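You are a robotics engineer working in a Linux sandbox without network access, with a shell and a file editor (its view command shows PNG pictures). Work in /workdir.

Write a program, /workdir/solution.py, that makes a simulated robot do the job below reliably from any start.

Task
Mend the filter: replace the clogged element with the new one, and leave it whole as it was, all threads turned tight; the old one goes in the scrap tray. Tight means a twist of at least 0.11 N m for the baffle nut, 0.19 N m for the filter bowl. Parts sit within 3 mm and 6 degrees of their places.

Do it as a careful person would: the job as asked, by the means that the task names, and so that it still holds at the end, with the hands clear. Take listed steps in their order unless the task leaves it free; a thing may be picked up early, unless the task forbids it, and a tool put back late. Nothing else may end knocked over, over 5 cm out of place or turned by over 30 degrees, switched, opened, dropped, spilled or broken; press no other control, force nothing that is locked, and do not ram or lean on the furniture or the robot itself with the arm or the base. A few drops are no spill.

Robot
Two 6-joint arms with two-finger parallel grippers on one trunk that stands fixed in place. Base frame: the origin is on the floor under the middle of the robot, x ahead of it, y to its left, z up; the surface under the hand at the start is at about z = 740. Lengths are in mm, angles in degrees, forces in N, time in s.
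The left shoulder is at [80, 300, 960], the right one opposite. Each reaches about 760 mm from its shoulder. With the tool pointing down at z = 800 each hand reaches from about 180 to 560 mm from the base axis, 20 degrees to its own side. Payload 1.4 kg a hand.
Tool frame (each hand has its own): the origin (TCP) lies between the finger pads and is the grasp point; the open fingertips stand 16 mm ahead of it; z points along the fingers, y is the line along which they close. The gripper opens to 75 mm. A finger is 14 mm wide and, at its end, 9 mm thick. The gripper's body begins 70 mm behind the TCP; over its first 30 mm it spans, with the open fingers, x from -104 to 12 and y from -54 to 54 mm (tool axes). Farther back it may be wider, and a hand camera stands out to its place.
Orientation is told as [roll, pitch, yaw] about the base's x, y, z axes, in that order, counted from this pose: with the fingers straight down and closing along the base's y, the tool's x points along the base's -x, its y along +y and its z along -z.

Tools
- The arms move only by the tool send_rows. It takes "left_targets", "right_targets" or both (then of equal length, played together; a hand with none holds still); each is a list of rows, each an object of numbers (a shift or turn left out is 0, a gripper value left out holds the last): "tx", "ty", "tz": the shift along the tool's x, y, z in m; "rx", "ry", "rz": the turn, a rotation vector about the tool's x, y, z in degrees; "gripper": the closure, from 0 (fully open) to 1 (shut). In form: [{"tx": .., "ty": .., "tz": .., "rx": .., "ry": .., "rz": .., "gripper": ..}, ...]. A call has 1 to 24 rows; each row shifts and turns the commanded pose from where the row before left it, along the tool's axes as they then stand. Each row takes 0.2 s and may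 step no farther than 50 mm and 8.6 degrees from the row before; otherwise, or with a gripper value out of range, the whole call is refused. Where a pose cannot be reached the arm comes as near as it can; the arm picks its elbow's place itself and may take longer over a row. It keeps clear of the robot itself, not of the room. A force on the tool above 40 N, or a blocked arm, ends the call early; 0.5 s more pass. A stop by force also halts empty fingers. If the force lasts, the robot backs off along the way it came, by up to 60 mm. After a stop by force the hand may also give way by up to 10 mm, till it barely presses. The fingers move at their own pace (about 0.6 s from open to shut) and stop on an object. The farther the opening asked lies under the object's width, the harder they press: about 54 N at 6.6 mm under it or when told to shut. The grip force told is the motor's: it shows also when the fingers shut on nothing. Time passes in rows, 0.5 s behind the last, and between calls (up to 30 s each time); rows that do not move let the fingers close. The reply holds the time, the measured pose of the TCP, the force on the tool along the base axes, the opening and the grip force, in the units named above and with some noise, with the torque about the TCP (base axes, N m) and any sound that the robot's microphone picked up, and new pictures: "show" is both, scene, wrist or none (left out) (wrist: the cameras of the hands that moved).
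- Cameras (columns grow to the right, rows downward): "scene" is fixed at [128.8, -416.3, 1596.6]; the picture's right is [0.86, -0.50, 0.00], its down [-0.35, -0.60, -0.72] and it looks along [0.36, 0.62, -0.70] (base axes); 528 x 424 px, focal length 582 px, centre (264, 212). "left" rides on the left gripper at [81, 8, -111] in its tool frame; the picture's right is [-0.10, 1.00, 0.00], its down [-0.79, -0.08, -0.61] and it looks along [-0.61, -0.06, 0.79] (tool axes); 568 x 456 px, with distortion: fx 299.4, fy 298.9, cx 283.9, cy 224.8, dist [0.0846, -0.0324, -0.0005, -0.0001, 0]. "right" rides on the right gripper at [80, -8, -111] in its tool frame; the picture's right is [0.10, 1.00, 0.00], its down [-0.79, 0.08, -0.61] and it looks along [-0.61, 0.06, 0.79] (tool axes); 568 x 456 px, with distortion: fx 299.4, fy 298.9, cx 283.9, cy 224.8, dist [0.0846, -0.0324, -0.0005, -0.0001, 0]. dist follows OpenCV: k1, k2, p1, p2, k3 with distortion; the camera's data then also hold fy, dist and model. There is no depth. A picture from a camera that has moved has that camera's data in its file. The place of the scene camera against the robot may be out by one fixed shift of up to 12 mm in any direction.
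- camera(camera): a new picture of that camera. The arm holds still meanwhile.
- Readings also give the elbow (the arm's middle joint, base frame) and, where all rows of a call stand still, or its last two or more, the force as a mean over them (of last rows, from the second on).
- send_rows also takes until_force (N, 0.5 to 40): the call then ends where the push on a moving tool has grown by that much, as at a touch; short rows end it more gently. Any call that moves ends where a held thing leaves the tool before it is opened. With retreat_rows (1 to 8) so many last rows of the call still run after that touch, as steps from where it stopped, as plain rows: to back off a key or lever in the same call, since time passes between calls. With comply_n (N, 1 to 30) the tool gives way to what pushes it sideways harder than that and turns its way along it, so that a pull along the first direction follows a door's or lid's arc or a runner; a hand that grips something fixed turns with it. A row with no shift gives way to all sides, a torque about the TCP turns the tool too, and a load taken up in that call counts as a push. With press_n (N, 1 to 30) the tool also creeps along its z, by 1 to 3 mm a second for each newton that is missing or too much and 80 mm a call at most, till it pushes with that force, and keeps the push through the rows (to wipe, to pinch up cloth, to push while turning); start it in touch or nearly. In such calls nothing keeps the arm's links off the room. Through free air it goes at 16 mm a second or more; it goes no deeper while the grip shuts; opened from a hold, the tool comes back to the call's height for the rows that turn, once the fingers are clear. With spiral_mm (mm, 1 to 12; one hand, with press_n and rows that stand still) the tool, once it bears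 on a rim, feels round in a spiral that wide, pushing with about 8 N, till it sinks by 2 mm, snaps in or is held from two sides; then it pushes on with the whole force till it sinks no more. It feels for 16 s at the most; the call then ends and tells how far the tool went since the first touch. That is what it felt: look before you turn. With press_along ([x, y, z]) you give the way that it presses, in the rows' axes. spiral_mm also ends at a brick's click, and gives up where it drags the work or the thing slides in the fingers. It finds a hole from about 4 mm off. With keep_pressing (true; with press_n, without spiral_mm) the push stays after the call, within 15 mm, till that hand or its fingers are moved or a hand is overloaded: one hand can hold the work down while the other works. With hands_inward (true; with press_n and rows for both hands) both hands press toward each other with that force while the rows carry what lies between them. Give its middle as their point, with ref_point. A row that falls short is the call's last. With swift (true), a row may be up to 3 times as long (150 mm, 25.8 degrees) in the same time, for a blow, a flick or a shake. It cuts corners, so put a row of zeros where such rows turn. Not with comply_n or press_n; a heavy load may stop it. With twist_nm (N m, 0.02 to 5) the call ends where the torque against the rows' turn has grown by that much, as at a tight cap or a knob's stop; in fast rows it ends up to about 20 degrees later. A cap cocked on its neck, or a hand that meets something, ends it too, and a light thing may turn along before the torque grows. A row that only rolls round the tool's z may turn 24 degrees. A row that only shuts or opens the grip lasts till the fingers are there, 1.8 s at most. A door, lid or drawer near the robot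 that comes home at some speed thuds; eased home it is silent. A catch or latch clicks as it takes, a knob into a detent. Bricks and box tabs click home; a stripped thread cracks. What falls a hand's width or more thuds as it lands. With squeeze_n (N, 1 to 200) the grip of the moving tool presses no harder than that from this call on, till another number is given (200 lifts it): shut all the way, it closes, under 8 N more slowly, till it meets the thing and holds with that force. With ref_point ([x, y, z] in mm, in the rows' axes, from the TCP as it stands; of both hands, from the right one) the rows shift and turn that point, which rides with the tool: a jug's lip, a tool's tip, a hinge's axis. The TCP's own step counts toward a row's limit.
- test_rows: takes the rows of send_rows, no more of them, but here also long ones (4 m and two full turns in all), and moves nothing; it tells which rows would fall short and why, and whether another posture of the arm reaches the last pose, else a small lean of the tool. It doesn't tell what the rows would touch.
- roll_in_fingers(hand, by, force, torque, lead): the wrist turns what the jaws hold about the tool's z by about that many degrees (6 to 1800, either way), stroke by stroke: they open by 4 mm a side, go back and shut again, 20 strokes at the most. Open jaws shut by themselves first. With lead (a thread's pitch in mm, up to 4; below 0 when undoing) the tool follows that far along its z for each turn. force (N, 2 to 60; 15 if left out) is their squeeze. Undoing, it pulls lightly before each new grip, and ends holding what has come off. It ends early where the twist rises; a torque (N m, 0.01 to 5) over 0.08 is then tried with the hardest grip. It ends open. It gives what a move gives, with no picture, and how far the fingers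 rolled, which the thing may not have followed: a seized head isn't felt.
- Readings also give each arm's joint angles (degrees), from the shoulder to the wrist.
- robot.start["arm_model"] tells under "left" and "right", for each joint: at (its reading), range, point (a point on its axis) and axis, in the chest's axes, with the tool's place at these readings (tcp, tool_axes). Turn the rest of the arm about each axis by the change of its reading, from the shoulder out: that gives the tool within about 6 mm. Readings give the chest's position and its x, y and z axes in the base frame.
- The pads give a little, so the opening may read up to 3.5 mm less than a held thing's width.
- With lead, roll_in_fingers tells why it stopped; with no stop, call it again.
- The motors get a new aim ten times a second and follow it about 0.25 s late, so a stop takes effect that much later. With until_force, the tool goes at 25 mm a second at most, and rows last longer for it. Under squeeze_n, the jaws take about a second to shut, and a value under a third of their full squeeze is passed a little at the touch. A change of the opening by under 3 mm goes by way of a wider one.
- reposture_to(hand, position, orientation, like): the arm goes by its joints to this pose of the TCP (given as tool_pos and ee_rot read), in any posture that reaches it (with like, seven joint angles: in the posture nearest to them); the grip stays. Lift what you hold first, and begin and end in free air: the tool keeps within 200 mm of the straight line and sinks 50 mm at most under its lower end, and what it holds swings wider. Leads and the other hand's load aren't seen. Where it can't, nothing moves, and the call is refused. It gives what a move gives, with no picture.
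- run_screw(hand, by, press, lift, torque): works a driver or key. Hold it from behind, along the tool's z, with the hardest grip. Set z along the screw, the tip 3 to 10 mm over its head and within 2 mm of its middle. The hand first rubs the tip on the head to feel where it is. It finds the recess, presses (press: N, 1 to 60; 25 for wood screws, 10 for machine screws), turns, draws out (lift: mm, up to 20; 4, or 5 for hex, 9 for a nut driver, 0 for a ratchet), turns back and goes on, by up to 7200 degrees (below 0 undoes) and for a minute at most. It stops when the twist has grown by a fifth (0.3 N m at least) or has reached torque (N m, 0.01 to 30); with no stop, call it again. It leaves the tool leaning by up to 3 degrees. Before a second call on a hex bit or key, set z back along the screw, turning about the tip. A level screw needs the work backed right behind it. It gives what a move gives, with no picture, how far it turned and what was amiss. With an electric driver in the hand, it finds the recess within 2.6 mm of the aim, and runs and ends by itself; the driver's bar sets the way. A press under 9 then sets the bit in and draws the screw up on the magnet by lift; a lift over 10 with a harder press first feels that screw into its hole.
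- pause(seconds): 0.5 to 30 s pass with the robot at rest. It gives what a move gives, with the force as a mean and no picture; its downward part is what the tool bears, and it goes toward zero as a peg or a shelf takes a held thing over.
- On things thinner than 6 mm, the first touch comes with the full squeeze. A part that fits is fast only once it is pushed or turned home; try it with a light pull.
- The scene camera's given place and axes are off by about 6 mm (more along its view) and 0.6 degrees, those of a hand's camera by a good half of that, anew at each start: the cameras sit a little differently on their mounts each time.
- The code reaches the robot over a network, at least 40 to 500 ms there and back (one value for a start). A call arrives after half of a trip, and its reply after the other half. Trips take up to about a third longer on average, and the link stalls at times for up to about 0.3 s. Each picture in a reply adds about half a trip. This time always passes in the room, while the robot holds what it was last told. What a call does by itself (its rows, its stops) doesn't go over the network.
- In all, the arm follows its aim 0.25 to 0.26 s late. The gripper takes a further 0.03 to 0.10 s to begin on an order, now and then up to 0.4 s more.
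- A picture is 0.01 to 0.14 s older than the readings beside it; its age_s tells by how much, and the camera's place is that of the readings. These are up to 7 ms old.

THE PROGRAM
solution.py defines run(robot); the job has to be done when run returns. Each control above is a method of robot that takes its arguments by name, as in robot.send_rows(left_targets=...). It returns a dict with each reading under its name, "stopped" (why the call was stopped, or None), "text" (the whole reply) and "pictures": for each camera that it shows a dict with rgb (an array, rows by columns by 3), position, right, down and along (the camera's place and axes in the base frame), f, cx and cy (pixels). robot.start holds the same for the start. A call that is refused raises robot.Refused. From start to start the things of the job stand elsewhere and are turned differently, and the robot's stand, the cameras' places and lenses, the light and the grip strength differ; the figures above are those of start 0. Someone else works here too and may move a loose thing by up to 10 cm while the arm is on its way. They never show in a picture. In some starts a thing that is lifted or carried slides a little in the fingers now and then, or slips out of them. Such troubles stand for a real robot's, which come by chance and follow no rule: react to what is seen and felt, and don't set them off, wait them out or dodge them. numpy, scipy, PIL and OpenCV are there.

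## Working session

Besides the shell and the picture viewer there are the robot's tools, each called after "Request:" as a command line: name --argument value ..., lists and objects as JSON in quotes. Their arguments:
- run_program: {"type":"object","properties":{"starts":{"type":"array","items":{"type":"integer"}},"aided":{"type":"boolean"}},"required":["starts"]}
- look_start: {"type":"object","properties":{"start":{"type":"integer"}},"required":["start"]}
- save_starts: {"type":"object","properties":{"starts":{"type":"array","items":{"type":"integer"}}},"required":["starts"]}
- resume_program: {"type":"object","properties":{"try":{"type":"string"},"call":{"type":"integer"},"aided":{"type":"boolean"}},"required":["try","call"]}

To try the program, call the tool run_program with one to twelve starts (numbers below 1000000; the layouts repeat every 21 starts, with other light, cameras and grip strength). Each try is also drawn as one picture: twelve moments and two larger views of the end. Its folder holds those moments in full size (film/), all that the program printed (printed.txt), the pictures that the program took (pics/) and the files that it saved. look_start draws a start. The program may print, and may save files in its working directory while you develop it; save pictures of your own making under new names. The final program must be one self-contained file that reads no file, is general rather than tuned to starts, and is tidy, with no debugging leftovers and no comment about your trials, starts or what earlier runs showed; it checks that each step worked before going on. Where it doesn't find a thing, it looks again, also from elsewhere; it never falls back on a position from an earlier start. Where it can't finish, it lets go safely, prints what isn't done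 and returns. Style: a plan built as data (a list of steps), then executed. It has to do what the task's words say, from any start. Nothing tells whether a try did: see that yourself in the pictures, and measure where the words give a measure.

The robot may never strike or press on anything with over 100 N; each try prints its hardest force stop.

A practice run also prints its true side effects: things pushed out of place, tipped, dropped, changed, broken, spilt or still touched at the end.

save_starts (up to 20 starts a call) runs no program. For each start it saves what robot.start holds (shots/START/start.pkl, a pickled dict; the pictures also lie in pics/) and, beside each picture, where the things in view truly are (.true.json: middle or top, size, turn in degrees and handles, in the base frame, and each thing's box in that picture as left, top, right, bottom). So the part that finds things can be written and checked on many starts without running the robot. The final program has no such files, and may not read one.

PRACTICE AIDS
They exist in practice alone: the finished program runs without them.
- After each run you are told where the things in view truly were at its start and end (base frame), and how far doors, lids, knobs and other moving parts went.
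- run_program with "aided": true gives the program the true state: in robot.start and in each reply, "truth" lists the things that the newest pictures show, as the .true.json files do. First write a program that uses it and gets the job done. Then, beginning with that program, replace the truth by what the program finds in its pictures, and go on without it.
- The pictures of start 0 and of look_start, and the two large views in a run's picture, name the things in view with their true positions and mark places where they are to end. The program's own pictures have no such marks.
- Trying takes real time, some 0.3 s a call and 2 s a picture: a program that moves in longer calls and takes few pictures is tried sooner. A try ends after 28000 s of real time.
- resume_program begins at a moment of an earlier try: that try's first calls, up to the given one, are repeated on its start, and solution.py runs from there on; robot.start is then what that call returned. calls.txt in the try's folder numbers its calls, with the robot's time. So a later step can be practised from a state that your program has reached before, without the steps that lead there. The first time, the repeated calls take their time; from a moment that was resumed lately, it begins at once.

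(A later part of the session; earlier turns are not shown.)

```bash
cd /workdir; cat parts/p2_arm.py
```

```text
# ------------------------------------------------------------------ the hand

CAMERA = np.array([81.0, 0.0, -118.0])
EASY_TILT = 12.0  # midway between the leans at which the body and the camera come down to the table


class Trouble(Exception):
    """A step did not work."""


def finger_outline(width):
    edges = []
    for s in (-1, 1):
        def at(x, thickness, z):
            return x, s * (width / 2 + thickness), z
        edges += [line(at(6.6, 3.23, 12.5), at(6.6, 7.35, -10.7), (0, s, 0), LIGHT, 10),
                  line(at(6.6, 8.27, -13.65), at(6.6, 19.97, -41.7), (0, s, 0), LIGHT, 12),
                  line(at(-13.4, 0.84, 10.5), at(-23.5, 0.84, -3), (0, -s, 0), LIGHT, 6),
                  line(at(-23.5, 0.84, -3), at(-37.3, 0.84, -25), (0, -s, 0), LIGHT, 8),
                  line(at(6.6, 0.5, 15), at(6.6, 2, 15), UP, LIGHT, 3)]
    return [(np.concatenate(edges), [])]


def hand_solids(width):
    """Fingers and body as convex solids in the tool's frame."""
    tip = [(7, 0, 15), (7, 3, 15), (-8, 0, 16), (-8, 3, 16), (7, 8, -12), (7, 0, -12), (-29, 0, -12)]
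    root = [(7, 0, -12), (7, 8, -12), (-29, 0, -12), (7, 25, -51), (7, 27, -60), (7, 0, -60), (-55, 0, -60),
            (-55, 27, -60)]
    fingers = [(np.array(part) + [0, width / 2, 0]) * [1, s, 1] for part in (tip, root) for s in (-1, 1)]
    return fingers + [block(56, 56, -100, -56) - [44, 0, 0]]


def hand_balls(width):
    """Balls (x, y, z, radius) round the fingers, the body and the camera."""
    half = width / 2
    fingers = [(x, s * (half + y), z, r) for x, y, z, r in ((0, 2, 10, 7), (-6, 3, -4, 12), (-12, 6, -25, 18),
                                                            (-22, 10, -48, 24)) for s in (-1, 1)]
    body = [(x, y, -80, 28) for x in (-80, -46, -14) for y in (-30, 30)] + [(-44, 0, -130, 50), (-44, 0, -190, 50)]
    return np.array(fingers + body + [(30, 0, -125, 30), (*CAMERA, 35)], float)


def row(pose, twist):
    shift, rotation = twist.reshape(2, 3) @ pose[:3, :3]
    return dict(zip(("tx", "ty", "tz", "rx", "ry", "rz"), np.r_[shift / 1000, rotation].tolist()))


class Arm:
    """One arm: its kinematics, the error of its readings, and moves that allow for its friction."""

    STIFFNESS = np.radians([80.0, 80.0, 80.0, 10.0, 10.0, 10.0])  # N m per degree
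    BAND = np.array([0.2, 1.25, 0.85, 0.65, 0.6, 0.5])
    FINE = np.array([0.04, 0.05, 0.06, 0.12, 0.12, 0.2])
    SCALE = np.array([1, 1, 1, 3.5, 3.5, 3.5])
    MARGIN, STRAIGHT = 7.0, 28.0
    TRIMMERS = [1, 3, 4]

    def __init__(self, robot, side):
        self.robot, self.side = robot, side
        start = robot.start
        model = start["arm_model"][side]
        real = self.real = norm(model["axis"], axis=1) > 0.5
        chest = frame(start["chest position"], np.array(start["chest axes"]).T)
        self.zero = np.array(model["at"])[real]
        self.limits = np.array(model["range"])[real] + [self.MARGIN, -self.MARGIN]
        self.pivots = apply(chest, np.array(model["point"])[real])
        self.axes = np.array(model["axis"])[real] @ chest[:3, :3].T
        self.axes /= norm(self.axes, axis=1, keepdims=True)
        self.rest = self.aim = self.told(start)
        self.q = self.aim_q = self.zero
        self.load, self.grip, self.grip_seen = None, np.eye(4), True
        self.error = np.zeros(18)
        self.doubt = np.diag(np.r_[np.full(6, 0.5), 8, 8, 6, 2.5, 2.5, 2.5, 1.5, 1.5, 1.5, 1.5, 1.5, 1.5] ** 2)
        self.seen_q = self.zero
        self.mount = self.told_mount = inv(self.rest) @ Shot(start["pictures"][side]).pose
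        self.mount_share = 0.7
        self.read(start)

    def told(self, reply):
        lean = Rotation.from_euler("xyz", reply[self.side + "_ee_rot"], degrees=True).as_matrix()
        return frame(reply[self.side + "_tool_pos"], lean @ DOWN_TOOL)

    def read(self, reply):
        self.reply = reply
        q = np.array(reply[self.side + "_joint angles"])[self.real]
        pose, jacobian = self.forward(q)
        self.q = q + self.step(jacobian, gap(pose, self.told(reply)), 16)
        self.width = reply[self.side + "_width"]

    def forward(self, q):
        """The tool's pose by the motors, and its twist per degree of each joint."""
        chain, axes, pivots = np.eye(4), [], []
        for axis, pivot, angle in zip(self.axes, self.pivots, q - self.zero):
            axes.append(chain[:3, :3] @ axis)
            pivots.append(apply(chain, pivot))
            rotation = turn(axis * angle)
            chain = chain @ frame(pivot - rotation @ pivot, rotation)
        pose = chain @ self.rest
        return pose, np.c_[np.radians(np.cross(axes, pose[:3, 3] - np.array(pivots))), axes].T

    def error_basis(self, q):
        """The reading's error is made of joint offsets, a twist fixed in the room and one fixed in the tool."""
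        pose, jacobian = self.forward(q)
        return pose, jacobian, np.c_[jacobian, np.eye(6), np.kron(np.eye(2), pose[:3, :3])]

    def true_forward(self, q):
        pose, jacobian, basis = self.error_basis(q)
        return shifted(pose, basis @ self.error), jacobian

    @property
    def pose(self):
        return self.true_forward(self.q)[0]

    def step(self, jacobian, miss, damping):
        jacobian = self.SCALE[:, None] * jacobian
        return np.linalg.solve(jacobian.T @ jacobian + damping * np.eye(6), jacobian.T @ (self.SCALE * miss))

    def joints(self, goal, q):
        """The joint angles near q that truly give the pose, or None."""
        for _ in range(30):
            pose, jacobian = self.true_forward(q)
            miss = gap(pose, goal)
            if norm(self.SCALE * miss) < 0.02:
                return q if q[2] > self.STRAIGHT else None
            step = self.step(jacobian, miss, 0.01)
            q = (q + step * min(1, 25 / np.abs(step).max())).clip(*self.limits.T)
        return None

    def reaches(self, poses):
        q = self.zero
        for pose in poses:
            q = self.joints(pose, q)
            if q is None:
                return False
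        return True

    def keeps_clear(self, poses):
        """Asks the robot whether the arm gets through the poses without meeting the robot itself."""
        aim, q, rows = self.aim, self.zero, []
        for pose in poses:
            q = self.joints(pose, q)
            if q is None:
                return False
            rows.append(row(aim, gap(aim, self.forward(q)[0])))
            aim = self.forward(q)[0]
        text = self.robot.test_rows(**{self.side + "_targets": rows})["text"]
        note_text(text)
        return "would meet" not in text

    def radial(self, point):
        return heading(point - self.pivots[0])

    @property
    def twist(self):
        """The torque about the upright that acts on the tool."""
        return self.reply[self.side + "_ft_torque"][2]

    def call(self, rows, wait=0, **options):
        rows = rows + [{"tx": 0.0} for _ in range(wait)]
        for first in range(0, len(rows), 24):
            self.read(self.robot.send_rows(**{self.side + "_targets": rows[first:first + 24]}, **options))
            note(self, self.reply)
            if self.reply["stopped"]:
                raise Trouble(f"the {self.side} arm stopped: {self.reply['stopped']}")
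            if "out of reach" in self.reply["text"]:
                raise Trouble(f"the {self.side} arm fell short")
            if self.load and self.width < self.load.width - 7:
                raise Trouble(f"the {self.load.name} slipped out of the fingers")

    def sync(self):
        """Makes the motors' aim known, by setting it to where the tool is."""
        self.aim, self.aim_q = self.told(self.reply), self.q
        self.read(self.robot.reposture_to(hand=self.side, position=self.reply[self.side + "_tool_pos"],
                                          orientation=self.reply[self.side + "_ee_rot"],
                                          like=self.reply[self.side + "_joint angles"]))
        note(self, self.reply)

    def rows_to(self, q):
        """Rows that take the motors' aim to these joint angles."""
        twist = gap(self.aim, self.forward(q)[0])
        count = int(max(norm(twist[:3]) / 48, norm(twist[3:]) / 8.5)) + 1
        rows = []
        for _ in range(count):
            rows.append(row(self.aim, twist / count))
            self.aim = shifted(self.aim, twist / count)
        self.aim_q = q
        return rows

    def lean(self, q, force):
        """How far the aims must lie beyond q for the tool to push with this force."""
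        return np.degrees(self.forward(q)[1][:3].T @ force) / 1000 / self.STIFFNESS

    def follow(self, poses, wait=2, push=0.0, jaws=None, squeeze=200):
        """Eases the joints and sets the jaws, then moves through the poses, pushing down with push newtons.

        Each joint's aim leads it by its friction.
        """
        path, skipped = [self.q], 0
        for pose in poses:
            q = self.joints(pose, path[-1])
            if q is None:
                skipped += 1
            else:
                path, skipped = path + list(np.linspace(path[-1], q, skipped + 2)[1:]), 0
        if skipped:
            raise Trouble(f"a pose is out of the {self.side} arm's reach")
        rows = [] if jaws is None else self.rows_to(self.q) + [{"gripper": 1 - jaws / 75}]
        sense, run = np.zeros(6), np.zeros(6)
        for before, q in zip(path, path[1:]):
            step = q - before
            run = np.where(run * step > 0, run + step, step)
            sense = np.where(np.abs(run) > self.FINE, np.sign(run), 0.5 * sense)
            rows += self.rows_to(q + sense * self.BAND + self.lean(q, -push * UP))
        self.call(rows, wait, **({} if jaws is None else {"squeeze_n": squeeze}))

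    def move(self, *goals, speed=25.0, **options):
        """Moves along straight lines from goal to goal; speed is the length of a row."""
        poses = [self.pose]
        for goal in goals:
            start, twist = poses[-1], gap(poses[-1], goal)
            count = int(max(norm(twist[:3]) / speed, norm(twist[3:]) / 7.3)) + 1
            poses += [shifted(start, twist * (i + 1) / count) for i in range(count)]
        self.follow(poses[1:], **options)

    def trim(self, point, goal, within=0.35, tries=5):
        """Brings a point of the tool to the goal by three joints, while friction holds the others."""
        breakaway = {sense: 0.85 * sense * self.BAND for sense in (-1, 1)}
        for _ in range(tries):
            pose, jacobian = self.true_forward(self.q)
            here = apply(pose, point)
            lead = self.aim_q - self.q
            if norm((goal - here) * [1, 1, 0.4]) < within or np.abs(lead).max() > 2.5:
                break
            for sense in (-1, 1):
                breakaway[sense] = np.where(sense * lead > 0.5 * self.BAND, lead, breakaway[sense])
            motion = jacobian[:3] + np.cross(np.radians(jacobian[3:].T), here - pose[:3, 3]).T
            step = np.zeros(6)
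            step[self.TRIMMERS] = np.linalg.solve(motion[:, self.TRIMMERS], goal - here)
            lead = np.where(step > 0, breakaway[1], breakaway[-1]) * (np.abs(step) > 0.5 * self.FINE)
            self.call(self.rows_to(self.q + step + lead), wait=1)

    def sink(self, depth):
        """Lowers the tool by the shoulder alone; what stops it early is pressed on softly."""
        step = depth / -self.forward(self.q)[1][2, 1]
        self.call(self.rows_to(self.q + np.eye(6)[1] * (self.BAND[1] + step / 2))
                  + self.rows_to(self.q + np.eye(6)[1] * (self.BAND[1] + step)), wait=2)

    def jaws(self, width, squeeze=200):
        self.follow([], wait=1, jaws=width, squeeze=squeeze)

    # ---- what the fingers hold

    def take_up(self, part, pose):
        """Notes the pose of the part in the fingers; of two like ends, the one easier to raise counts as its top."""
        grip = inv(self.pose) @ pose
        if part.reversible and abs(tilt_of(inv(grip)) - EASY_TILT) > 90:
            grip = grip @ frame(part.height * UP, turn([0, 180, 0]))
        self.grip = grip @ frame(rotation=turn((heading(grip[1]) - 90) * UP))
        self.load, self.grip_seen = part, True

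    def let_go(self, width):
        self.load = None
        self.jaws(width)

    @property
    def foot(self):
        return (self.pose @ self.grip)[:3, 3]

    @property
    def grips_well(self):
        """Whether the part lies in the fingers about as a good grasp leaves it."""
        tool = inv(self.grip)
        return self.grip_seen and 12 < tilt_of(tool) < 46 and norm(tool[:3, 3] - self.load.hold * UP) < 13

    def holding_at(self, foot, yaw, lean=0):
        """The tool's pose at which the held part stands on the spot, leaning up to so far to spare the wrist."""
        upright = tilt_of(inv(self.grip))
        lean = np.clip(upright - EASY_TILT, -lean, lean)
        rotation = tool_at(foot, yaw, upright - lean)[:3, :3]
        raised = self.load.radius * abs(np.sin(np.radians(lean))) * UP
        return frame(foot + raised - rotation @ self.grip[:3, 3], rotation)

    def load_solids(self):
        return [apply(self.pose @ self.grip, self.load.solid)] if self.load else []

    def check_grip(self, shot, firm):
        """Finds how the part lies in the fingers: where it was, near there, or slid down and swung round."""
        def fits(poses, spread, reach):
            return [fit_near(shot, self.load.outline, pose, spread, reach) for pose in poses]

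        held = self.pose @ self.grip
        slid = (self.pose @ frame(rotation=turn([0, swing, 0])) @ inv(self.pose) @ shifted(held, -slide * UP)
                for slide in np.arange(0, 0.45 * self.load.height, 10) for swing in range(-60, 61, 20))
        searches = [([held], [0.5, 0.3, 0.5, 0.3, 0.5, 0.01], 0)] * firm
        for search in searches + [([held], [4, 1, 4, 1, 4, 0.01], 20), (slid, [5, 1, 5, 1, 8, 0.01], 14)]:
            fit = max(fits(*search), key=lambda fit: fit.merit)
            self.grip_seen = fit.share > 0.6 and fit.count > 15
            if self.grip_seen:
                self.grip = inv(self.pose) @ fit.pose
                return

    # ---- the hand's camera

    def look(self, firm=False):
        """Takes a picture and checks the grip in it; firm expects that the held part has not shifted."""
        shot = Shot(self.robot.camera(camera=self.side)["pictures"][self.side])
        shot.pose = self.pose @ self.mount
        shot.hidden = shot.cover([apply(inv(self.mount), s) for s in hand_solids(self.width)], 3)
        note_shot(self, shot)
        if self.load:
            self.check_grip(shot, firm)
        return shot

    def find_fingers(self, shot):
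        """Sets the camera's place on the hand from where the fingers show, unless they have shown more clearly."""
        hidden, shot.hidden = shot.hidden, np.zeros_like(shot.hidden)
        mount = self.told_mount
        fit = Fit(shot, lambda eye: finger_outline(self.width), lambda x: inv(mount @ frame(x[:3], turn(x[3:]))),
                  np.diag([2.5, 2.5, 5, 0.3, 0.3, 0.3]) ** 2, reach=20)
        shot.hidden = hidden
        note_fit("fingers", fit)
        if fit.share > self.mount_share:
            self.mount, self.mount_share = inv(fit.view(fit.x)), fit.share
            shot.pose = self.pose @ self.mount

    def locate(self, shot, outline, place, reach=14):
        """Corrects the arm's readings from a picture of a fixed thing that stands at place."""
        pose, _, basis = self.error_basis(self.q)
        guess = shifted(pose, basis @ self.error)
        drift = min(np.abs(self.q - self.seen_q).max() / 40, 1.0)
        doubt = self.doubt.copy()
        doubt[:12, :12] += np.diag([0.12] * 6 + [0.6, 0.6, 0.6, 0.12, 0.12, 0.12]) ** 2 * (1 + 4 * drift)
        covariance = basis @ doubt @ basis.T
        fit = Fit(shot, outline, lambda x: inv(shifted(guess, x) @ self.mount) @ place, covariance, reach)
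        note_fit("locate", fit)
        if fit.share < (0.65 if fit.count >= 22 else 0.85) or fit.count < 10:
            return False
        gain = doubt @ basis.T @ inv(covariance)
        self.error = self.error + gain @ fit.x
        self.doubt = doubt - gain @ (covariance - inv(fit.prior + fit.information)) @ gain.T
        self.seen_q = self.q
        shot.pose = self.pose @ self.mount
        return True
```

```bash
cd /workdir; cat parts/p3_models.py
```

```text
# ------------------------------------------------------------------ the things

TILT = 30.0  # lean of the fingers; it keeps the hand's body over the filter
HEAD = [block(29, 29, 5, 57), block(34, 21, 5, 36), block(10, 50, 24, 44)]


def filter_outline(eye, cover=()):
    """The filter's plate, label and socket, less what solids cover; the origin is on the table under its axis."""
    plate = []
    for side, depth, half in ((0, 40, 60), (180, 40, 60), (90, 60, 40), (270, 60, 40)):
        out, along = level(side), level(side + 90) * (half - 2)
        if eye @ out > depth + 0.15 * eye[2]:
            plate.append(line(out * depth - along, out * depth + along, out, RED + 0.3 * LIGHT, int(half * 0.4)))
        else:
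            top = out * depth + 4.8 * UP
            plate.append(line(top - along, top + along, out, RED, int(half * 0.4)))
    layers = [(np.concatenate(plate), HEAD + [drum(27, 55, 68), drum(17, 60, 112), *cover]),
              (arc(23.2, 67.4, heading(eye), 115, (1, 0), LIGHT, 30), [drum(13, 64, 96), *cover])]
    if -eye[0] - 28 > 0.3 * norm(eye - [-28, 0, 46]):
        label = [line((-28.4, -19, z), (-28.4, 19, z), s * UP, -LIGHT, 10) for z, s in ((41.1, -1), (51.7, 1))]
        label += [line((-28.4, s * 21.4, 42.5), (-28.4, s * 21.4, 50), (0, s, 0), -LIGHT, 4) for s in (-1, 1)]
        layers.append((np.concatenate(label), []))
    return layers


def bowl_outline(eye):
    """The bowl's blue ring and black knob; the origin is at its open end."""
    front = heading(eye)
    ring = [arc(26.15, 9.9, front, 70, (0, -1), -BLUE, 16), arc(23.7, 28.15, front, 70, (0, 1), -BLUE, 16),
            flanks(eye, 26.15, 12, 26, -BLUE, 6)]
    knob = [flanks(eye, 5.5, 84, 91, LIGHT, 3), arc(5.5, 82.8, front, 50, (0, -1), LIGHT, 3),
            arc(5.5, 91.9, front + 180, 50, (0, 1), LIGHT, 3)]
    return [(np.concatenate(ring + knob), [])]


def seated_bowl_outline(eye):
    return placed(bowl_outline, frame(BOWL.seat * UP))(eye)


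def capped_outline(eye):
    """The filter with the bowl anywhere on its thread."""
    return filter_outline(eye, [drum(27, 55, 156)]) + [(flanks(eye, 26.15, 75, 85, -BLUE, 6), [])]


def whole_outline(eye):
    return filter_outline(eye, [drum(27, 55, 142)]) + seated_bowl_outline(eye)


def shaded(eye):
    """Close to the camera a thing lies in the hand's shadow, and may be lighter or darker than its background."""
    return norm(eye) < 200


def nut_outline(eye):
    front, mix = heading(eye), ANY if shaded(eye) else LIGHT
    ends = [arc(15.3, z, front + 180 * (out * (eye[2] - z) > 0), 80, (1, out), mix, 20)
            for z, out in ((0, -1), (12.8, 1))]
    return [(np.concatenate(ends + [flanks(eye, 15.9, 2, 11, mix, 4)]), [])]


def tube_outline(eye, mixes):
    """An element's wall, with the face and the bore of an end that shows."""
    front = heading(eye)
    near, far, wall = (ANY, ANY, ANY) if shaded(eye) else mixes
    edges = [flanks(eye, 12.57, 3, 29, wall, 6)]
    for z, out in ((0, -1), (32, 1)):
        if out * (eye[2] - z) > 0.15 * norm(eye):
            edges += [arc(12.57, z, front, 80, (1, 0), near, 11), arc(12.57, z, front + 180, 100, (1, 0), far, 13),
                      arc(8.4, z, front, 180, (1, 0), LIGHT, 8 if shaded(eye) else 16)]
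        else:
            edges.append(arc(12.57, z, front, 75, (1, out), wall, 12))
    return [(np.concatenate(edges), [])]


def element_outline(eye):
    return tube_outline(eye, (-LIGHT, WARM - LIGHT, WARM))


def clogged_outline(eye):
    return tube_outline(eye, (ANY, LIGHT, LIGHT))


@dataclass(frozen=True)
class Thread:
    entry: float  # height of the part's foot where the thread begins
    pitch: float
    torque: float  # what it is tightened to, well above what the task asks


@dataclass(frozen=True)
class Part:
    name: str
    outline: Callable
    radius: float
    height: float
    width: float  # between the fingers
    hold: float  # height of the grasp point over the foot
    squeeze: float
    seat: float  # height of the foot when it sits on the filter
    slack: float  # how much too high it may look once it has dropped in
    stages: tuple  # heights of the foot at which it is centred on its way down onto the filter
    thread: Thread = None
    reversible: bool = True  # its two ends are alike

    @property
    def opening(self):
        return min(self.width + 29, 75)

    @property
    def solid(self):
        return drum(self.radius + 1, 0, self.height)

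    def lying(self, spot, yaw):
        """The part's pose when it lies on its side, with its top toward the heading yaw."""
        return frame(spot + self.radius * UP - self.height / 2 * level(yaw), turn(yaw * UP) @ turn([0, 90, 0]))

    def spot_under(self, pose):
        """The point of the surface under the part's middle."""
        solid = apply(pose, drum(self.radius, 0, self.height))
        return np.r_[solid[:, :2].mean(0), solid[:, 2].min()]

    def grasp(self, foot, yaw, tilt=TILT):
        """The tool's pose for gripping the part; its axis then runs through the fingers' tips."""
        return tool_at(foot + self.hold * UP - 3 * level(yaw), yaw, tilt)


BOWL = Part("bowl", bowl_outline, 26.3, 92, 46.3, 49, 28, 58, 1.6, (116, 84, 70), Thread(64, 2, 0.45), False)
NUT = Part("baffle nut", nut_outline, 15.9, 12.7, 31, 19.5, 25, 95.7, 1.1, (112, 105), Thread(101.7, 1, 0.3))
CLOGGED = Part("clogged element", clogged_outline, 12.5, 32, 25, 26, 14, 63.7, 0.9, ())
ELEMENT = Part("new element", element_outline, 12.5, 32, 25, 26, 14, 63.7, 0.9, (110, 80, 70))
```

```bash
cd /workdir; cat parts/p4_bench.py; cat parts/p6_plan.py; cat parts/dbg.py
```

```text
# ------------------------------------------------------------------ the bench

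def disc(centre, radius):
    """Points that cover a level disc."""
    return np.array([centre + r * level(a) for r in np.linspace(3, radius, 5) for a in range(0, 360, 20)])


def shows_only(shot, surface, points):
    """Whether the picture shows nothing but this surface at the points."""
    marked, seen = shot.marks(points, shot.surfaces()[surface])
    return seen.mean() > 0.3 and marked.sum() > 0.9 * seen.sum()


def spot_filter(shot):
    """The whole filter's pose, if the picture shows it; a lean in the picture is the camera's own."""
    for spot in likely_spots(shot, seated_bowl_outline, 2):
        bowl = fit_near(shot, seated_bowl_outline, frame(spot), [8, 8, 1, 1, 1, 0.01], 6)
        if bowl.share > 0.8 and bowl.count > 35:
            spot = np.r_[bowl.pose[:2, 3], TABLE]
            yaws = heading(spot - shot.pose[:3, 3]) + np.arange(-90, 91, 10)
            fits = [fit_near(shot, whole_outline, frame(spot, turn(yaw * UP)), [5, 5, 4, 2, 2, 6], 0) for yaw in yaws]
            best = max(fits, key=lambda fit: fit.merit)
            if best.share > 0.75 and best.count > 70:
                eye = shot.pose[:3, 3]
                upright = frame(eye, turn(np.degrees(np.cross(best.pose[:3, 2], UP)))) @ frame(-eye) @ best.pose
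                return frame(np.r_[upright[:2, 3], TABLE], turn(heading(upright[:3, 0]) * UP))
    return None


def is_upright(pose):
    return pose[2, 2] > 0.7


def resting(shot, part, pose, expected=True):
    """The fit of a part that the picture shows at rest near the pose, or None.

    Where it is expected, either a clear outline or bare ground round it will do; elsewhere it takes both.
    """
    posture = frame(rotation=pose[:3, :3])
    spread = [8, 8, 4, 2, 2, 0.01] if is_upright(pose) else [8, 8, 4, 4, 4, 15]
    fit = fit_near(shot, placed(part.outline, posture), frame(pose[:3, 3]), spread, 30)
    fit.pose = frame(fit.pose[:3, 3], turn(fit.x[5] * UP)) @ posture
    spot = part.spot_under(fit.pose)
    radius = apart(apply(fit.pose, part.solid), spot).max() + 6
    around = np.array([spot + radius * level(heading(shot.pose[:3, 3] - spot) + a) for a in range(-90, 91, 10)])
    surfaces = shot.surfaces()
    bare, seen = shot.marks(around, surfaces["table"] | surfaces["tray"])
    signs = fit.share > 0.75 and fit.count > 30, bare.sum() >= 0.5 * seen.sum()
    return fit if fit.share > 0.6 and fit.count > 24 and (any if expected else all)(signs) else None


def looks_like(shot, part, pose):
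    """Tells the elements apart: only the clogged one is redder than the table."""
    inside = apply(inv(shot.pose) @ pose, [4 * level(a) + z * UP for a in range(0, 360, 90) for z in (5, 9, 13)])
    light, red, _ = np.median(shot.sample(shot.project(inside)[None])[0], 0)
    table = np.median(shot.channels[shot.surfaces()["table"]], 0)
    return part.thread is not None or (red / light > table[1] / table[0] + 0.04) == (part is CLOGGED)


def spot_part(shot, part, fallen=False):
    """The part's pose, if the picture shows it standing or, where it may have fallen, lying."""
    def candidates(posture):
        for spot in likely_spots(shot, placed(part.outline, posture), 4 if is_upright(posture) else 1):
            away = frame(spot, turn(heading(spot - shot.pose[:3, 3]) * UP))
            fit = resting(shot, part, away @ posture, expected=False)
            if fit is not None and looks_like(shot, part, fit.pose):
                yield fit

    fits = list(candidates(np.eye(4)))
    if fallen and not any(fit.share > 0.9 for fit in fits):
        fits += [fit for yaw in range(0, 360, 30) for fit in candidates(part.lying(np.zeros(3), yaw))]
    return max(fits, key=lambda fit: fit.merit).pose if fits else None


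class Bench:
    """A map of the table from above: where it is bare, and what stands on it."""

    CELL = 5.0
    TRAY = np.array([140.0, 110.0, 35.0])
    CHEST_FRONT, CHEST_TOP = 163.0, 128.0  # the plate that carries the arms

    def __init__(self):
        ticks = np.arange(0, 900, self.CELL), np.arange(-650, 650, self.CELL), [TABLE]
        self.cells = np.stack(np.meshgrid(*ticks, indexing="ij"), -1)[:, :, 0]
        self.bare = np.zeros(self.cells.shape[:2], bool)
        self.paper = np.zeros_like(self.bare)
        self.filter = self.tray = None
        self.fitted = [CLOGGED, NUT, BOWL]
        self.scrapped = []
        self.spots = {}

    def mark(self, part, fitted):
        self.fitted = [other for other in self.fitted if other is not part] + [part] * fitted

    def add(self, shot):
        surfaces = shot.surfaces()
        self.bare |= shot.marks(self.cells, surfaces["table"])[0]
        glass = shot.cover([apply(inv(shot.pose) @ self.filter, drum(32, 0, 160))]) > 0
        behind = apply(inv(self.filter), self.cells)[..., 0] > 40
        self.paper |= behind & shot.marks(self.cells, surfaces["paper"] & ~glass)[0]

    def update(self, shot):
        """Follows the parts on the table that have been moved."""
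        for part, spot in self.spots.items():
            if resting(shot, part, frame(spot)) is None:
                pose = spot_part(shot, part)
                self.spots[part] = spot if pose is None or apart(pose[:3, 3], spot) > 130 else pose[:3, 3]

    def spot_tray(self, shot):
        """The tray's pose, if the picture shows all of it: where both its foot and its rim look red."""
        red = shot.surfaces()["tray"]
        layers = [shot.marks(self.cells + height * UP, red)[0] for height in (0, self.TRAY[2])]
        joined = cv2.dilate((layers[0] & layers[1]).astype(np.uint8), np.ones((3, 3)), iterations=4)
        count, labels = cv2.connectedComponents(joined)
        for label in range(1, count):
            points = self.cells[layers[0] & layers[1] & (labels == label)][:, :2]
            centre, size, yaw = cv2.minAreaRect(points.astype(np.float32))
            if size[0] < size[1]:
                size, yaw = size[::-1], yaw + 90
            note_text(f"tray? {centre} {size} {yaw} {len(points)}")
            if np.abs(size - self.TRAY[:2]).max() < 16 and len(points) > 200:
                return frame([*centre, TABLE], turn(yaw * UP))
        return None

    def in_tray(self, points, margin=0):
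        return (np.abs(apply(inv(self.tray), points)[..., :2]) < self.TRAY[:2] / 2 + margin).all(-1)

    def round_filter(self, half_x, half_y):
        return (np.abs(apply(inv(self.filter), self.cells)[..., :2]) < [half_x, half_y]).all(-1)

    def depth(self, mask):
        """How far each cell lies inside the mask."""
        return cv2.distanceTransform(mask.astype(np.uint8), cv2.DIST_L2, 5) * self.CELL

    def heights(self, but=None):
        """The height of what stands on each cell; the leaflet rises steeply from its edge."""
        paper = cv2.morphologyEx((self.paper & ~self.bare).astype(np.uint8), cv2.MORPH_OPEN, np.ones((9, 9)))
        paper = cv2.morphologyEx(paper, cv2.MORPH_CLOSE, np.ones((25, 25)))
        bare = cv2.morphologyEx(self.bare.astype(np.uint8), cv2.MORPH_OPEN, np.ones((5, 5)))
        heights = paper * np.minimum(4 * self.depth(bare == 0), 280)
        stack = max([104] + [part.seat + part.height for part in self.fitted])
        things = [(self.cells[..., 0] < self.CHEST_FRONT, self.CHEST_TOP),
                  (self.round_filter(40, 60), 6), (self.round_filter(36, 52), 45), (self.round_filter(29, 29), 68),
                  (apart(self.cells, self.filter[:3, 3]) < (27 if BOWL in self.fitted else 17), stack)]
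        things += [(apart(self.cells, spot) < part.radius + 2, part.height)
                   for part, spot in self.spots.items() if part is not but]
        if self.tray is not None:
            things.append((self.in_tray(self.cells, 3) & ~self.in_tray(self.cells, -4), self.TRAY[2]))
        for mask, height in things:
            heights = np.maximum(heights, mask * height)
        return heights

    def clearance(self, heights, poses, width):
        """The least gap left round the hand at these poses, and round its camera's line to the last one."""
        target, hand, balls = poses[-1][:3, 3], hand_balls(width), []
        for pose in poses:
            sight = np.linspace(apply(pose, CAMERA), target, 12)[2:-2]
            balls += [np.c_[apply(pose, hand[:, :3]), hand[:, 3]], np.c_[sight, np.full(len(sight), 8)]]
        balls = np.concatenate(balls)
        near = (heights > 0) & (apart(self.cells, target) < 260)
        above = np.maximum(balls[:, 2:3] - TABLE - heights[near], 0)
        gaps = np.hypot(apart(balls[:, None, :3], self.cells[near]), above).min(1, initial=1e3)
        gaps = np.where(balls[:, 3] > 25, np.minimum(gaps, balls[:, 2] - TABLE), gaps)
        return (gaps - balls[:, 3]).min()

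    def free_spots(self, part, shoulder):
        """Bare places to set a part down, first those that are roomy and near both the filter and the shoulder."""
        room = self.depth(self.bare & (self.heights(part) == 0) & ~self.in_tray(self.cells)) - part.radius
        away = apart(self.cells, self.filter[:3, 3])
        others = [apart(self.cells, spot) for other, spot in self.spots.items() if other is not part]
        merit = np.minimum(room, 55) + 0.4 * np.min(others + [0 * room + 150], 0)
        merit -= 0.15 * away + 0.2 * np.abs(apart(self.cells, shoulder) - 400)
        merit -= np.maximum(self.CHEST_FRONT + 190 - self.cells[..., 0], 0)
        merit[(room < 20) | (away < 100 + 0.75 * part.height) | (away > 300)] = -np.inf
        spots = []
        while merit.max() > -np.inf and len(spots) < 40:
            spots.append(self.cells[np.unravel_index(merit.argmax(), merit.shape)])
            merit[apart(self.cells, spots[-1]) < 30] = -np.inf
        return spots


# ------------------------------------------------------------------ the plan

@dataclass(frozen=True)
class Step:
    name: str
    actions: tuple
    parts: tuple = ()


PUT_ON = (Job.take_off_misfit, Job.fetch, Job.put_on)
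SCREW_ON = PUT_ON + (Job.run_down, Job.tighten, Job.leave_seated)
PLAN = [
    Step("survey the bench", (Job.get_ready, Job.find_filter, Job.map_bench, Job.choose_worker)),
    Step("unscrew the bowl", (Job.take_off, Job.set_aside), (BOWL,)),
    Step("unscrew the baffle nut", (Job.take_off, Job.set_aside), (NUT,)),
    Step("scrap the clogged element", (Job.take_off, Job.fetch, Job.scrap), (CLOGGED,)),
    Step("fit the new element", PUT_ON + (Job.leave_seated,), (ELEMENT,)),
    Step("screw the baffle nut on", SCREW_ON, (NUT,)),
    Step("screw the bowl on", SCREW_ON, (BOWL,)),
    Step("take the hands away", (Job.finish,)),
]
TRIES = 6


def carry_out(job, step):
    """Does a step, with further tries after a trouble; tells whether it is done."""
    for attempt in range(TRIES):
        try:
            for action in (Job.recover, Job.trace) if attempt else ():
                action(job)
            for action in step.actions:
                note_action(job, step, action)
                action(job, *step.parts)
            return True
        except (Trouble, job.robot.Refused) as trouble:
            print(f"Trouble at '{step.name}': {trouble}.")
    return False


def run(robot):
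    job = Job(robot)
    for number, step in enumerate(PLAN):
        if not carry_out(job, step):
            carry_out(job, Step("let go safely", (Job.recover, Job.finish)))
            print("Not done: " + "; ".join(left.name for left in PLAN[number:]) + ".")
            return
    print("The filter is mended.")


import pickle, os
np.set_printoptions(precision=2, suppress=True, linewidth=220)
LOG = []
SHOTS = []
QUIET = [False]
_print = print


def print(*a, **k):
    if __name__ == "<run_path>":
        with open("debug.txt", "a") as f:
            _print(*a, file=f)
        if not str(a[0]).startswith(("Trouble", "Not done", "The ", "FAILED")):
            return
    _print(*a, **k)


def note(arm, reply):
    h = arm.side
    r = {k: v for k, v in reply.items() if k not in ("pictures", "arm_model")}
    LOG.append(dict(side=h, q=arm.q.copy(), aim=arm.aim_q.copy(), pose=arm.pose, reply=r, error=arm.error.copy()))
    extra = [x for x in reply["text"].split("\n") if not x.startswith(("left_", "right_", "time", "chest", "left joints", "right joints"))]
    if not QUIET[0] or extra or reply["stopped"]:
        print(f"  {arm.robot.count} t={reply['time']:.1f} {h[0]} p={arm.pose[:3, 3]} lead={arm.aim_q - arm.q} F={reply[h + '_force']} T={reply[h + '_ft_torque']} w={arm.width} g={reply[h + '_grasp_force']}", reply["stopped"] or "", extra or "")


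def note_shot(arm, shot):
    shot.index = len(SHOTS)
    with open("shots.bin", "ab") as f:
        pickle.dump((cv2.imencode(".png", shot.rgb)[1], cv2.imencode(".png", shot.hidden)[1]), f)
    SHOTS.append(dict(side=arm.side, shot=dict(vars(shot), channels=None, rgb=None, hidden=None), q=arm.q.copy(), width=arm.width, mount=arm.mount, told=arm.forward(arm.q)[0], pose=arm.pose, time=arm.reply["time"], truth=getattr(arm.robot, "last_truth", None), fits=[]))


def note_fit(name, fit):
    if fit.share > .5 or name != "near": print(f"  fit#{getattr(fit.shot, 'index', -1)} {name} x={fit.x} share={fit.share:.2f} n={fit.count} merit={fit.merit:.2f}")
    if hasattr(fit.shot, "index"):
        SHOTS[fit.shot.index]["fits"].append((name, fit.view(fit.x), getattr(fit, "debug", None), fit.share))


class Spy:
    def __init__(self, robot):
        self.robot, self.start, self.Refused = robot, robot.start, robot.Refused
        self.last_truth = robot.start.get("truth")
        self.count = 0

    def __getattr__(self, name):
        def call(**kw):
            r = getattr(self.robot, name)(**kw)
            self.count += 1
            if "truth" in r:
                self.last_truth = r["truth"]
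            return r
        return call


def truth(robot, name):
    for t in robot.last_truth or []:
        if t["name"] == name and "centre" in t:
            return t


def show_truth(robot, *names):
    for n in names:
        t = truth(robot, n)
        if t:
            print("  TRUTH", n, t["centre"], "yaw", t["yaw"], "tilt", t["tilt"], t["foot_top_z"])


def dump(**more):
    pickle.dump(dict(log=LOG, shots=SHOTS, **more), open("log.pkl", "wb"))


def checkpoint(name, robot, state):
    class P(pickle.Pickler):
        def persistent_id(self, o):
            if o is robot: return ("robot", "")
            if isinstance(o, Part): return ("global", next(k for k in ("BOWL", "NUT", "CLOGGED", "ELEMENT") if globals()[k] is o))
            if isinstance(o, type) and o.__name__ in CLASSES: return ("global", o.__name__)
    with open(f"cp_{name}.pkl", "wb") as f:
        P(f).dump((robot.count, state))
    print(f"CHECKPOINT {name} call {robot.count}")


def resume(path, robot):
    import glob
    class U(pickle.Unpickler):
        def persistent_load(self, k):
            return robot if k[0] == "robot" else globals()[k[1]]
    count, state = U(open(glob.glob("/workdir/runs/" + path)[0], "rb")).load()
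    if robot is not None:
        robot.count = count
    return state


CLASSES = ("Arm", "Job", "Bench")


def restore(path, robot):
    import glob
    robot.count, state = pickle.load(open(glob.glob("/workdir/runs/" + path)[0], "rb"))
    def build(o):
        if isinstance(o, dict) and "__class__" in o:
            new = object.__new__(globals()[o["__class__"]])
            vars(new).update({k: build(v) for k, v in o.items() if k != "__class__"}, robot=robot)
            return new
        return {k: build(v) for k, v in o.items()} if isinstance(o, dict) else [build(v) for v in o] if isinstance(o, list) else o
    return build(state)


def note_text(text):
    print("   ", text)


def note_truth(robot):
    print("  TRUTH", *[f"{t['name']} {t['centre']} y{t['yaw']} t{t['tilt']} {t['foot_top_z']} |" for t in robot.last_truth or [] if "centre" in t and t["name"] in ("baffle nut", "filter bowl", "element", "clogged element") and t["centre"][2] > 795])


def note_action(job, step, action):
    import time
    name = f"{PLAN.index(step) if step in PLAN else 99}_{action.__name__}"
    print("=====", step.name, name, "t =", max(a.reply["time"] for a in job.arms), "wall", time.strftime("%H:%M:%S"), "cpu %.0f" % time.process_time(), "MB", __import__("resource").getrusage(0).ru_maxrss // 1024)
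    checkpoint(name + (f"_{job.robot.count}" if os.path.exists(f"cp_{name}.pkl") else ""), job.robot, job)
```

```bash
cd /workdir; sed -n 1,290p parts/p5_job.py
```

```text
# ------------------------------------------------------------------ the job

SWING = 65.0  # half of a turning stroke
TRAVEL = 180.0  # height over the table at which the tool clears everything but the leaflet
CARRY = 145.0  # the same for the foot of a held part
LOOK = 120.0  # height from which the hand looks at a place before it goes down
SURVEY = [(450, 100), (450, -70), (450, 270), (450, -240), (330, 0), (560, 150), (560, -150), (330, 180), (330, -180)]


def hover(pose, lift):
    """The pose drawn up and back along the fingers, so that the camera still sees its place."""
    slope = np.tan(np.radians(np.clip(tilt_of(pose), 0, 38)))
    return shifted(pose, lift * (UP - slope * level(yaw_of(pose))))


def orbit(pose, centre, by, rise=0.0):
    """Poses that turn the tool about the upright through centre."""
    count = int(abs(by) / 7.3) + 1
    return [frame(centre + share * rise * UP, turn(share * by * UP)) @ frame(-centre) @ pose
            for share in np.arange(1, count + 1) / count]


class Job:
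    """The actions of the plan. Each one skips what is done already, so that a step can be tried again."""

    def __init__(self, robot):
        self.robot = robot
        self.arms = [Arm(robot, side) for side in ("left", "right")]
        self.bench = Bench()
        self.worker = None  # the arm that turns the threads
        self.active = None  # the arm that is over the bench
        self.lost = None  # a part whose place is unknown
        self.misfit = None  # a part that is on the filter, but not as it should be

    @property
    def axis(self):
        return self.bench.filter[:3, 3]

    def holder(self, part):
        return next((arm for arm in self.arms if arm.load is part), None)

    # ---- moving about

    def rest(self, arm):
        self.travel(arm, tool_at([290, np.sign(arm.pivots[0, 1]) * 320, TABLE + 240], 0, 15))
        self.active = None

    def make_room(self, arm):
        """Gives the bench to one arm at a time."""
        if self.active not in (None, arm):
            self.rest(self.active)
        self.active = arm

    def travel(self, arm, goal, **options):
        """Goes up, across and down to the goal."""
        self.make_room(arm)
        start = arm.pose
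        height = TABLE + max([TRAVEL] + [CARRY + start[2, 3] - solid[:, 2].min() for solid in arm.load_solids()])
        lift, drop = max(height - start[2, 3], 0), max(height - goal[2, 3], 0)
        up = shifted(start, lift * UP) if arm.load else hover(start, lift)
        arm.move(up, hover(goal, drop), goal, speed=30, **options)

    def best_pose(self, part, options):
        """Of (cost, arm, pose), the arm and pose that leave the most room round the hand and can be reached."""
        heights = self.bench.heights(part)
        rated = []
        for cost, arm, pose in options:
            poses = [hover(pose, lift) for lift in (LOOK, 45, 0)]
            room = self.bench.clearance(heights, poses, part.opening)
            if room > 2:
                rated.append((cost - min(room, 25), arm, poses))
        for merit, arm, poses in sorted(rated, key=lambda option: option[0]):
            path = [hover(poses[-1], TRAVEL - part.hold)] + poses + [shifted(poses[-1], 30 * UP)]
            if arm.reaches(path):
                self.make_room(arm)
                if arm.keeps_clear(path + [shifted(pose, [-8, 0, 0]) for pose in path]):
                    note_text(f"best_pose {arm.side} merit {merit:.1f} at {poses[-1][:3, 3]} yaw {yaw_of(poses[-1]):.0f} tilt {tilt_of(poses[-1]):.0f}")
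                    return arm, poses[-1]
        return None

    # ---- looking

    def locate(self, arm, reach=14, firm=False):
        """Takes a picture and corrects the arm's readings by where it shows the filter."""
        shot, place = arm.look(firm), self.bench.filter
        cover = [apply(inv(place), solid) for solid in arm.load_solids()]
        outline = capped_outline if BOWL in self.bench.fitted else lambda eye: filter_outline(eye, cover)
        for wide in (reach, 44):
            if arm.locate(shot, outline, place, wide):
                return shot
        raise Trouble("the filter isn't where it was")

    def peer(self, point):
        """A picture of the table round the point from high above, or None where no arm gets there."""
        for arm in sorted(self.arms, key=lambda arm: apart(arm.pivots[0], point) - 120 * (arm is self.active)):
            yaw = arm.radial(point)
            pose = tool_at(np.r_[point[:2], TABLE + 250] - 100 * level(yaw), yaw, 15)
            if pose[0, 3] > 250 and arm.reaches([pose]):
                self.travel(arm, pose)
                shot = arm.look()
                if arm.mount_share < 0.9 and arm.width > 70:
                    arm.find_fingers(shot)
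                if self.bench.filter is not None:
                    arm.locate(shot, whole_outline if BOWL in self.bench.fitted else filter_outline,
                               self.bench.filter, 36)
                    self.bench.add(shot)
                    self.bench.update(shot)
                return shot
        return None

    def hunt(self, name, spot_it, hint=None):
        """Looks round the bench, nearest to the hint first, till spot_it finds the thing in a picture."""
        points = [np.array([x, y, TABLE]) for x, y in SURVEY]
        if hint is not None:
            points = [hint] + sorted(points, key=lambda point: apart(point, hint))
        for point in points:
            shot = self.peer(point)
            found = None if shot is None else spot_it(shot)
            if found is not None:
                return found
        raise Trouble(f"the {name} can't be found")

    def find(self, part):
        """Looks for a loose part, enters it in the map and tells its pose."""
        bench = self.bench
        pose = self.hunt(part.name, lambda shot: spot_part(shot, part, fallen=True), bench.spots.get(part))
        bench.spots[part] = part.spot_under(pose)
        note_text(f"found {part.name} at {bench.spots[part]} axis {pose[:3, 2]}")
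        if part is CLOGGED and bench.in_tray(bench.spots[part]):
            bench.scrapped.append(part)
        return pose

    def on_filter(self, shot, part, height):
        """The part's pose in the filter's frame, if the picture shows it there near that height."""
        front = turn(heading(self.axis - shot.pose[:3, 3]) * UP)
        fit = fit_near(shot, part.outline, frame(self.axis + height * UP, front), [1.5, 1.5, 4, 1.5, 1.5, 0.01])
        return frame(-self.axis) @ fit.pose if fit.share > 0.53 else None

    # ---- the survey

    def get_ready(self):
        for arm in self.arms:
            arm.sync()
            arm.move(shifted(arm.pose, [-30, 0, 70]))
            self.rest(arm)
            arm.find_fingers(arm.look())

    def find_filter(self):
        if self.bench.filter is None:
            self.bench.filter = self.hunt("filter", spot_filter)

    def map_bench(self):
        """Maps the table round the filter, and finds the tray and the new element."""
        bench = self.bench
        for offset in ((-40, 150, 0), (-70, 0, 0), (-40, -150, 0)):
            shot = self.peer(apply(bench.filter, offset))
            if shot is not None:
                tray, element = bench.spot_tray(shot), spot_part(shot, ELEMENT)
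                bench.tray = bench.tray if tray is None else tray
                if element is not None:
                    bench.spots[ELEMENT] = element[:3, 3]
        if bench.tray is None:
            bench.tray = self.hunt("scrap tray", bench.spot_tray)
        if ELEMENT not in bench.spots:
            self.find(ELEMENT)

    def choose_worker(self):
        """Of the arms that can turn the threads, the one nearer to the tray does the work."""
        able = [arm for arm in self.arms if self.can_fit(arm, BOWL, TILT) and self.can_fit(arm, NUT, TILT)]
        if not able:
            raise Trouble("no arm reaches round the filter")
        self.worker = min(able, key=lambda arm: apart(arm.pivots[0], self.bench.tray[:3, 3]))

    def can_fit(self, arm, part, tilt):
        """Whether the arm can bring the part down onto the filter, and swing it round if it has a thread."""
        radial = arm.radial(self.axis)
        down = [part.grasp(self.axis + z * UP, radial, tilt) for z in (130, part.seat)]
        return arm.reaches(down) and (not part.thread or all(
            arm.reaches(orbit(down[-1], self.axis, sense * (SWING + 3))) for sense in (-1, 1)))

    # ---- taking and setting down

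    def confirm_grip(self, arm, part):
        if abs(arm.width - part.width) > 5:
            self.lost = part
            raise Trouble(f"the fingers missed the {part.name}")

    def close_on(self, arm, part, pose):
        arm.jaws(0, part.squeeze)
        self.confirm_grip(arm, part)
        arm.take_up(part, pose)

    def standing_grasps(self, part, spot):
        """Ways to grip a standing part, by the arms that can bring it to the filter."""
        return [(0.05 * abs(swing) + 0.7 * abs(tilt - TILT) + 6 * (tilt > TILT) + 6 * (arm is not self.worker), arm,
                 part.grasp(spot, arm.radial(spot) + swing, tilt))
                for arm in self.arms for tilt in (TILT, 20, 38)
                if self.can_fit(arm, part, tilt) and (not part.thread or self.can_fit(arm, part, TILT))
                for swing in range(-75, 76, 15)]

    def lying_grasps(self, part, pose):
        """Ways to grip a lying part; the cheap ones leave the wrist room to raise its top."""
        middle, options = apply(pose, part.height / 2 * UP), []
        for arm, side, tilt in product(self.arms, (1, -1), range(-35, 46, 10)):
            yaw = heading(side * pose[:3, 2])
            strain = min(abs(tilt + 90 * top - EASY_TILT) for top in ((1, -1) if part.reversible else (side,)))
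            options.append((3 * strain + 0.1 * abs(wrapped(yaw - arm.radial(middle))), arm,
                            tool_at(middle, yaw, tilt) @ frame(-7 * UP)))
        return options

    def pick_up(self, part, pose):
        """Lifts a part from the table, correcting the way down by what the camera sees."""
        options = self.standing_grasps(part, pose[:3, 3]) if is_upright(pose) else self.lying_grasps(part, pose)
        choice = self.best_pose(part, options)
        if choice is None:
            raise Trouble(f"no hand can get at the {part.name}")
        arm, grasp = choice
        self.travel(arm, hover(grasp, LOOK), jaws=part.opening)
        arm.sync()
        for lift in (part.height - part.hold + 30, 0, None):
            fit = resting(arm.look(), part, pose)
            if fit is None:
                raise Trouble(f"the {part.name} has been moved")
            grasp, pose = fit.pose @ inv(pose) @ grasp, fit.pose
            if lift is None:
                arm.trim(np.zeros(3), grasp[:3, 3] + UP, within=1.2, tries=3)
            else:
                arm.move(shifted(hover(grasp, lift), 4 * UP), speed=12 if lift else 7)
        self.close_on(arm, part, pose)
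        del self.bench.spots[part]
        arm.move(shifted(arm.pose, 25 * UP), speed=10)
        arm.look()

    def fetch(self, part):
        """Gets a loose part well into a hand; one that lies or has shifted is stood up and taken anew."""
        bench = self.bench
        for _ in range(5):
            arm = self.holder(part)
            if part in bench.fitted + bench.scrapped or (arm and arm.grips_well):
                return
            self.set_aside(part)
            pose = self.find(part)
            if part not in bench.scrapped:
                self.pick_up(part, pose)
        raise Trouble(f"the {part.name} doesn't stay in the fingers")

    def lower_onto(self, arm, spot, yaw, lean, surface):
        """Stands the held part on the spot, if that is still free, and draws back."""
        part = arm.load
        self.travel(arm, hover(arm.holding_at(spot, yaw, lean), LOOK))
        for lift in (60, 8):
            shot = arm.look()
            shot.hidden |= shot.cover([apply(inv(shot.pose), solid) for solid in arm.load_solids()])
            if lift > 50 and arm.grip_seen and not shows_only(shot, surface, disc(spot, part.radius + 8)):
                return False
            arm.move(hover(arm.holding_at(spot, yaw, lean), lift), speed=15)
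        arm.move(arm.holding_at(spot - 4 * UP, yaw, lean), speed=4)
        arm.let_go(part.opening)
        arm.move(hover(arm.pose, 80), speed=15)
        return True

    def set_down(self, arm, spots, surface):
        """Stands the held part on the first of the spots that will do, and sees that it stays there."""
        part, tries = arm.load, 3
        for lean, spot in product((0, 10, 16, 22, 40, 70), spots):
            radial = arm.radial(spot)
            choice = self.best_pose(part, [(0.05 * abs(swing), arm, arm.holding_at(spot, radial + swing, lean))
                                           for swing in range(-45, 46, 15)])
            if choice and self.lower_onto(arm, spot, yaw_of(choice[1]), lean, surface):
                fit = resting(arm.look(), part, frame(spot))
                self.bench.spots[part] = spot if fit is None else fit.pose[:3, 3]
                if fit is None:
                    raise Trouble(f"the {part.name} doesn't stand where it was put")
                return True
            tries -= choice is not None
            if not tries:
                break
        return False

    def set_aside(self, part):
        arm = self.holder(part)
        if arm and not self.set_down(arm, self.bench.free_spots(part, arm.pivots[0]), "table"):
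            raise Trouble(f"there is no room for the {part.name}")

    def scrap(self, part):
        bench, arm = self.bench, self.holder(part)
        if part in bench.scrapped:
            return
```

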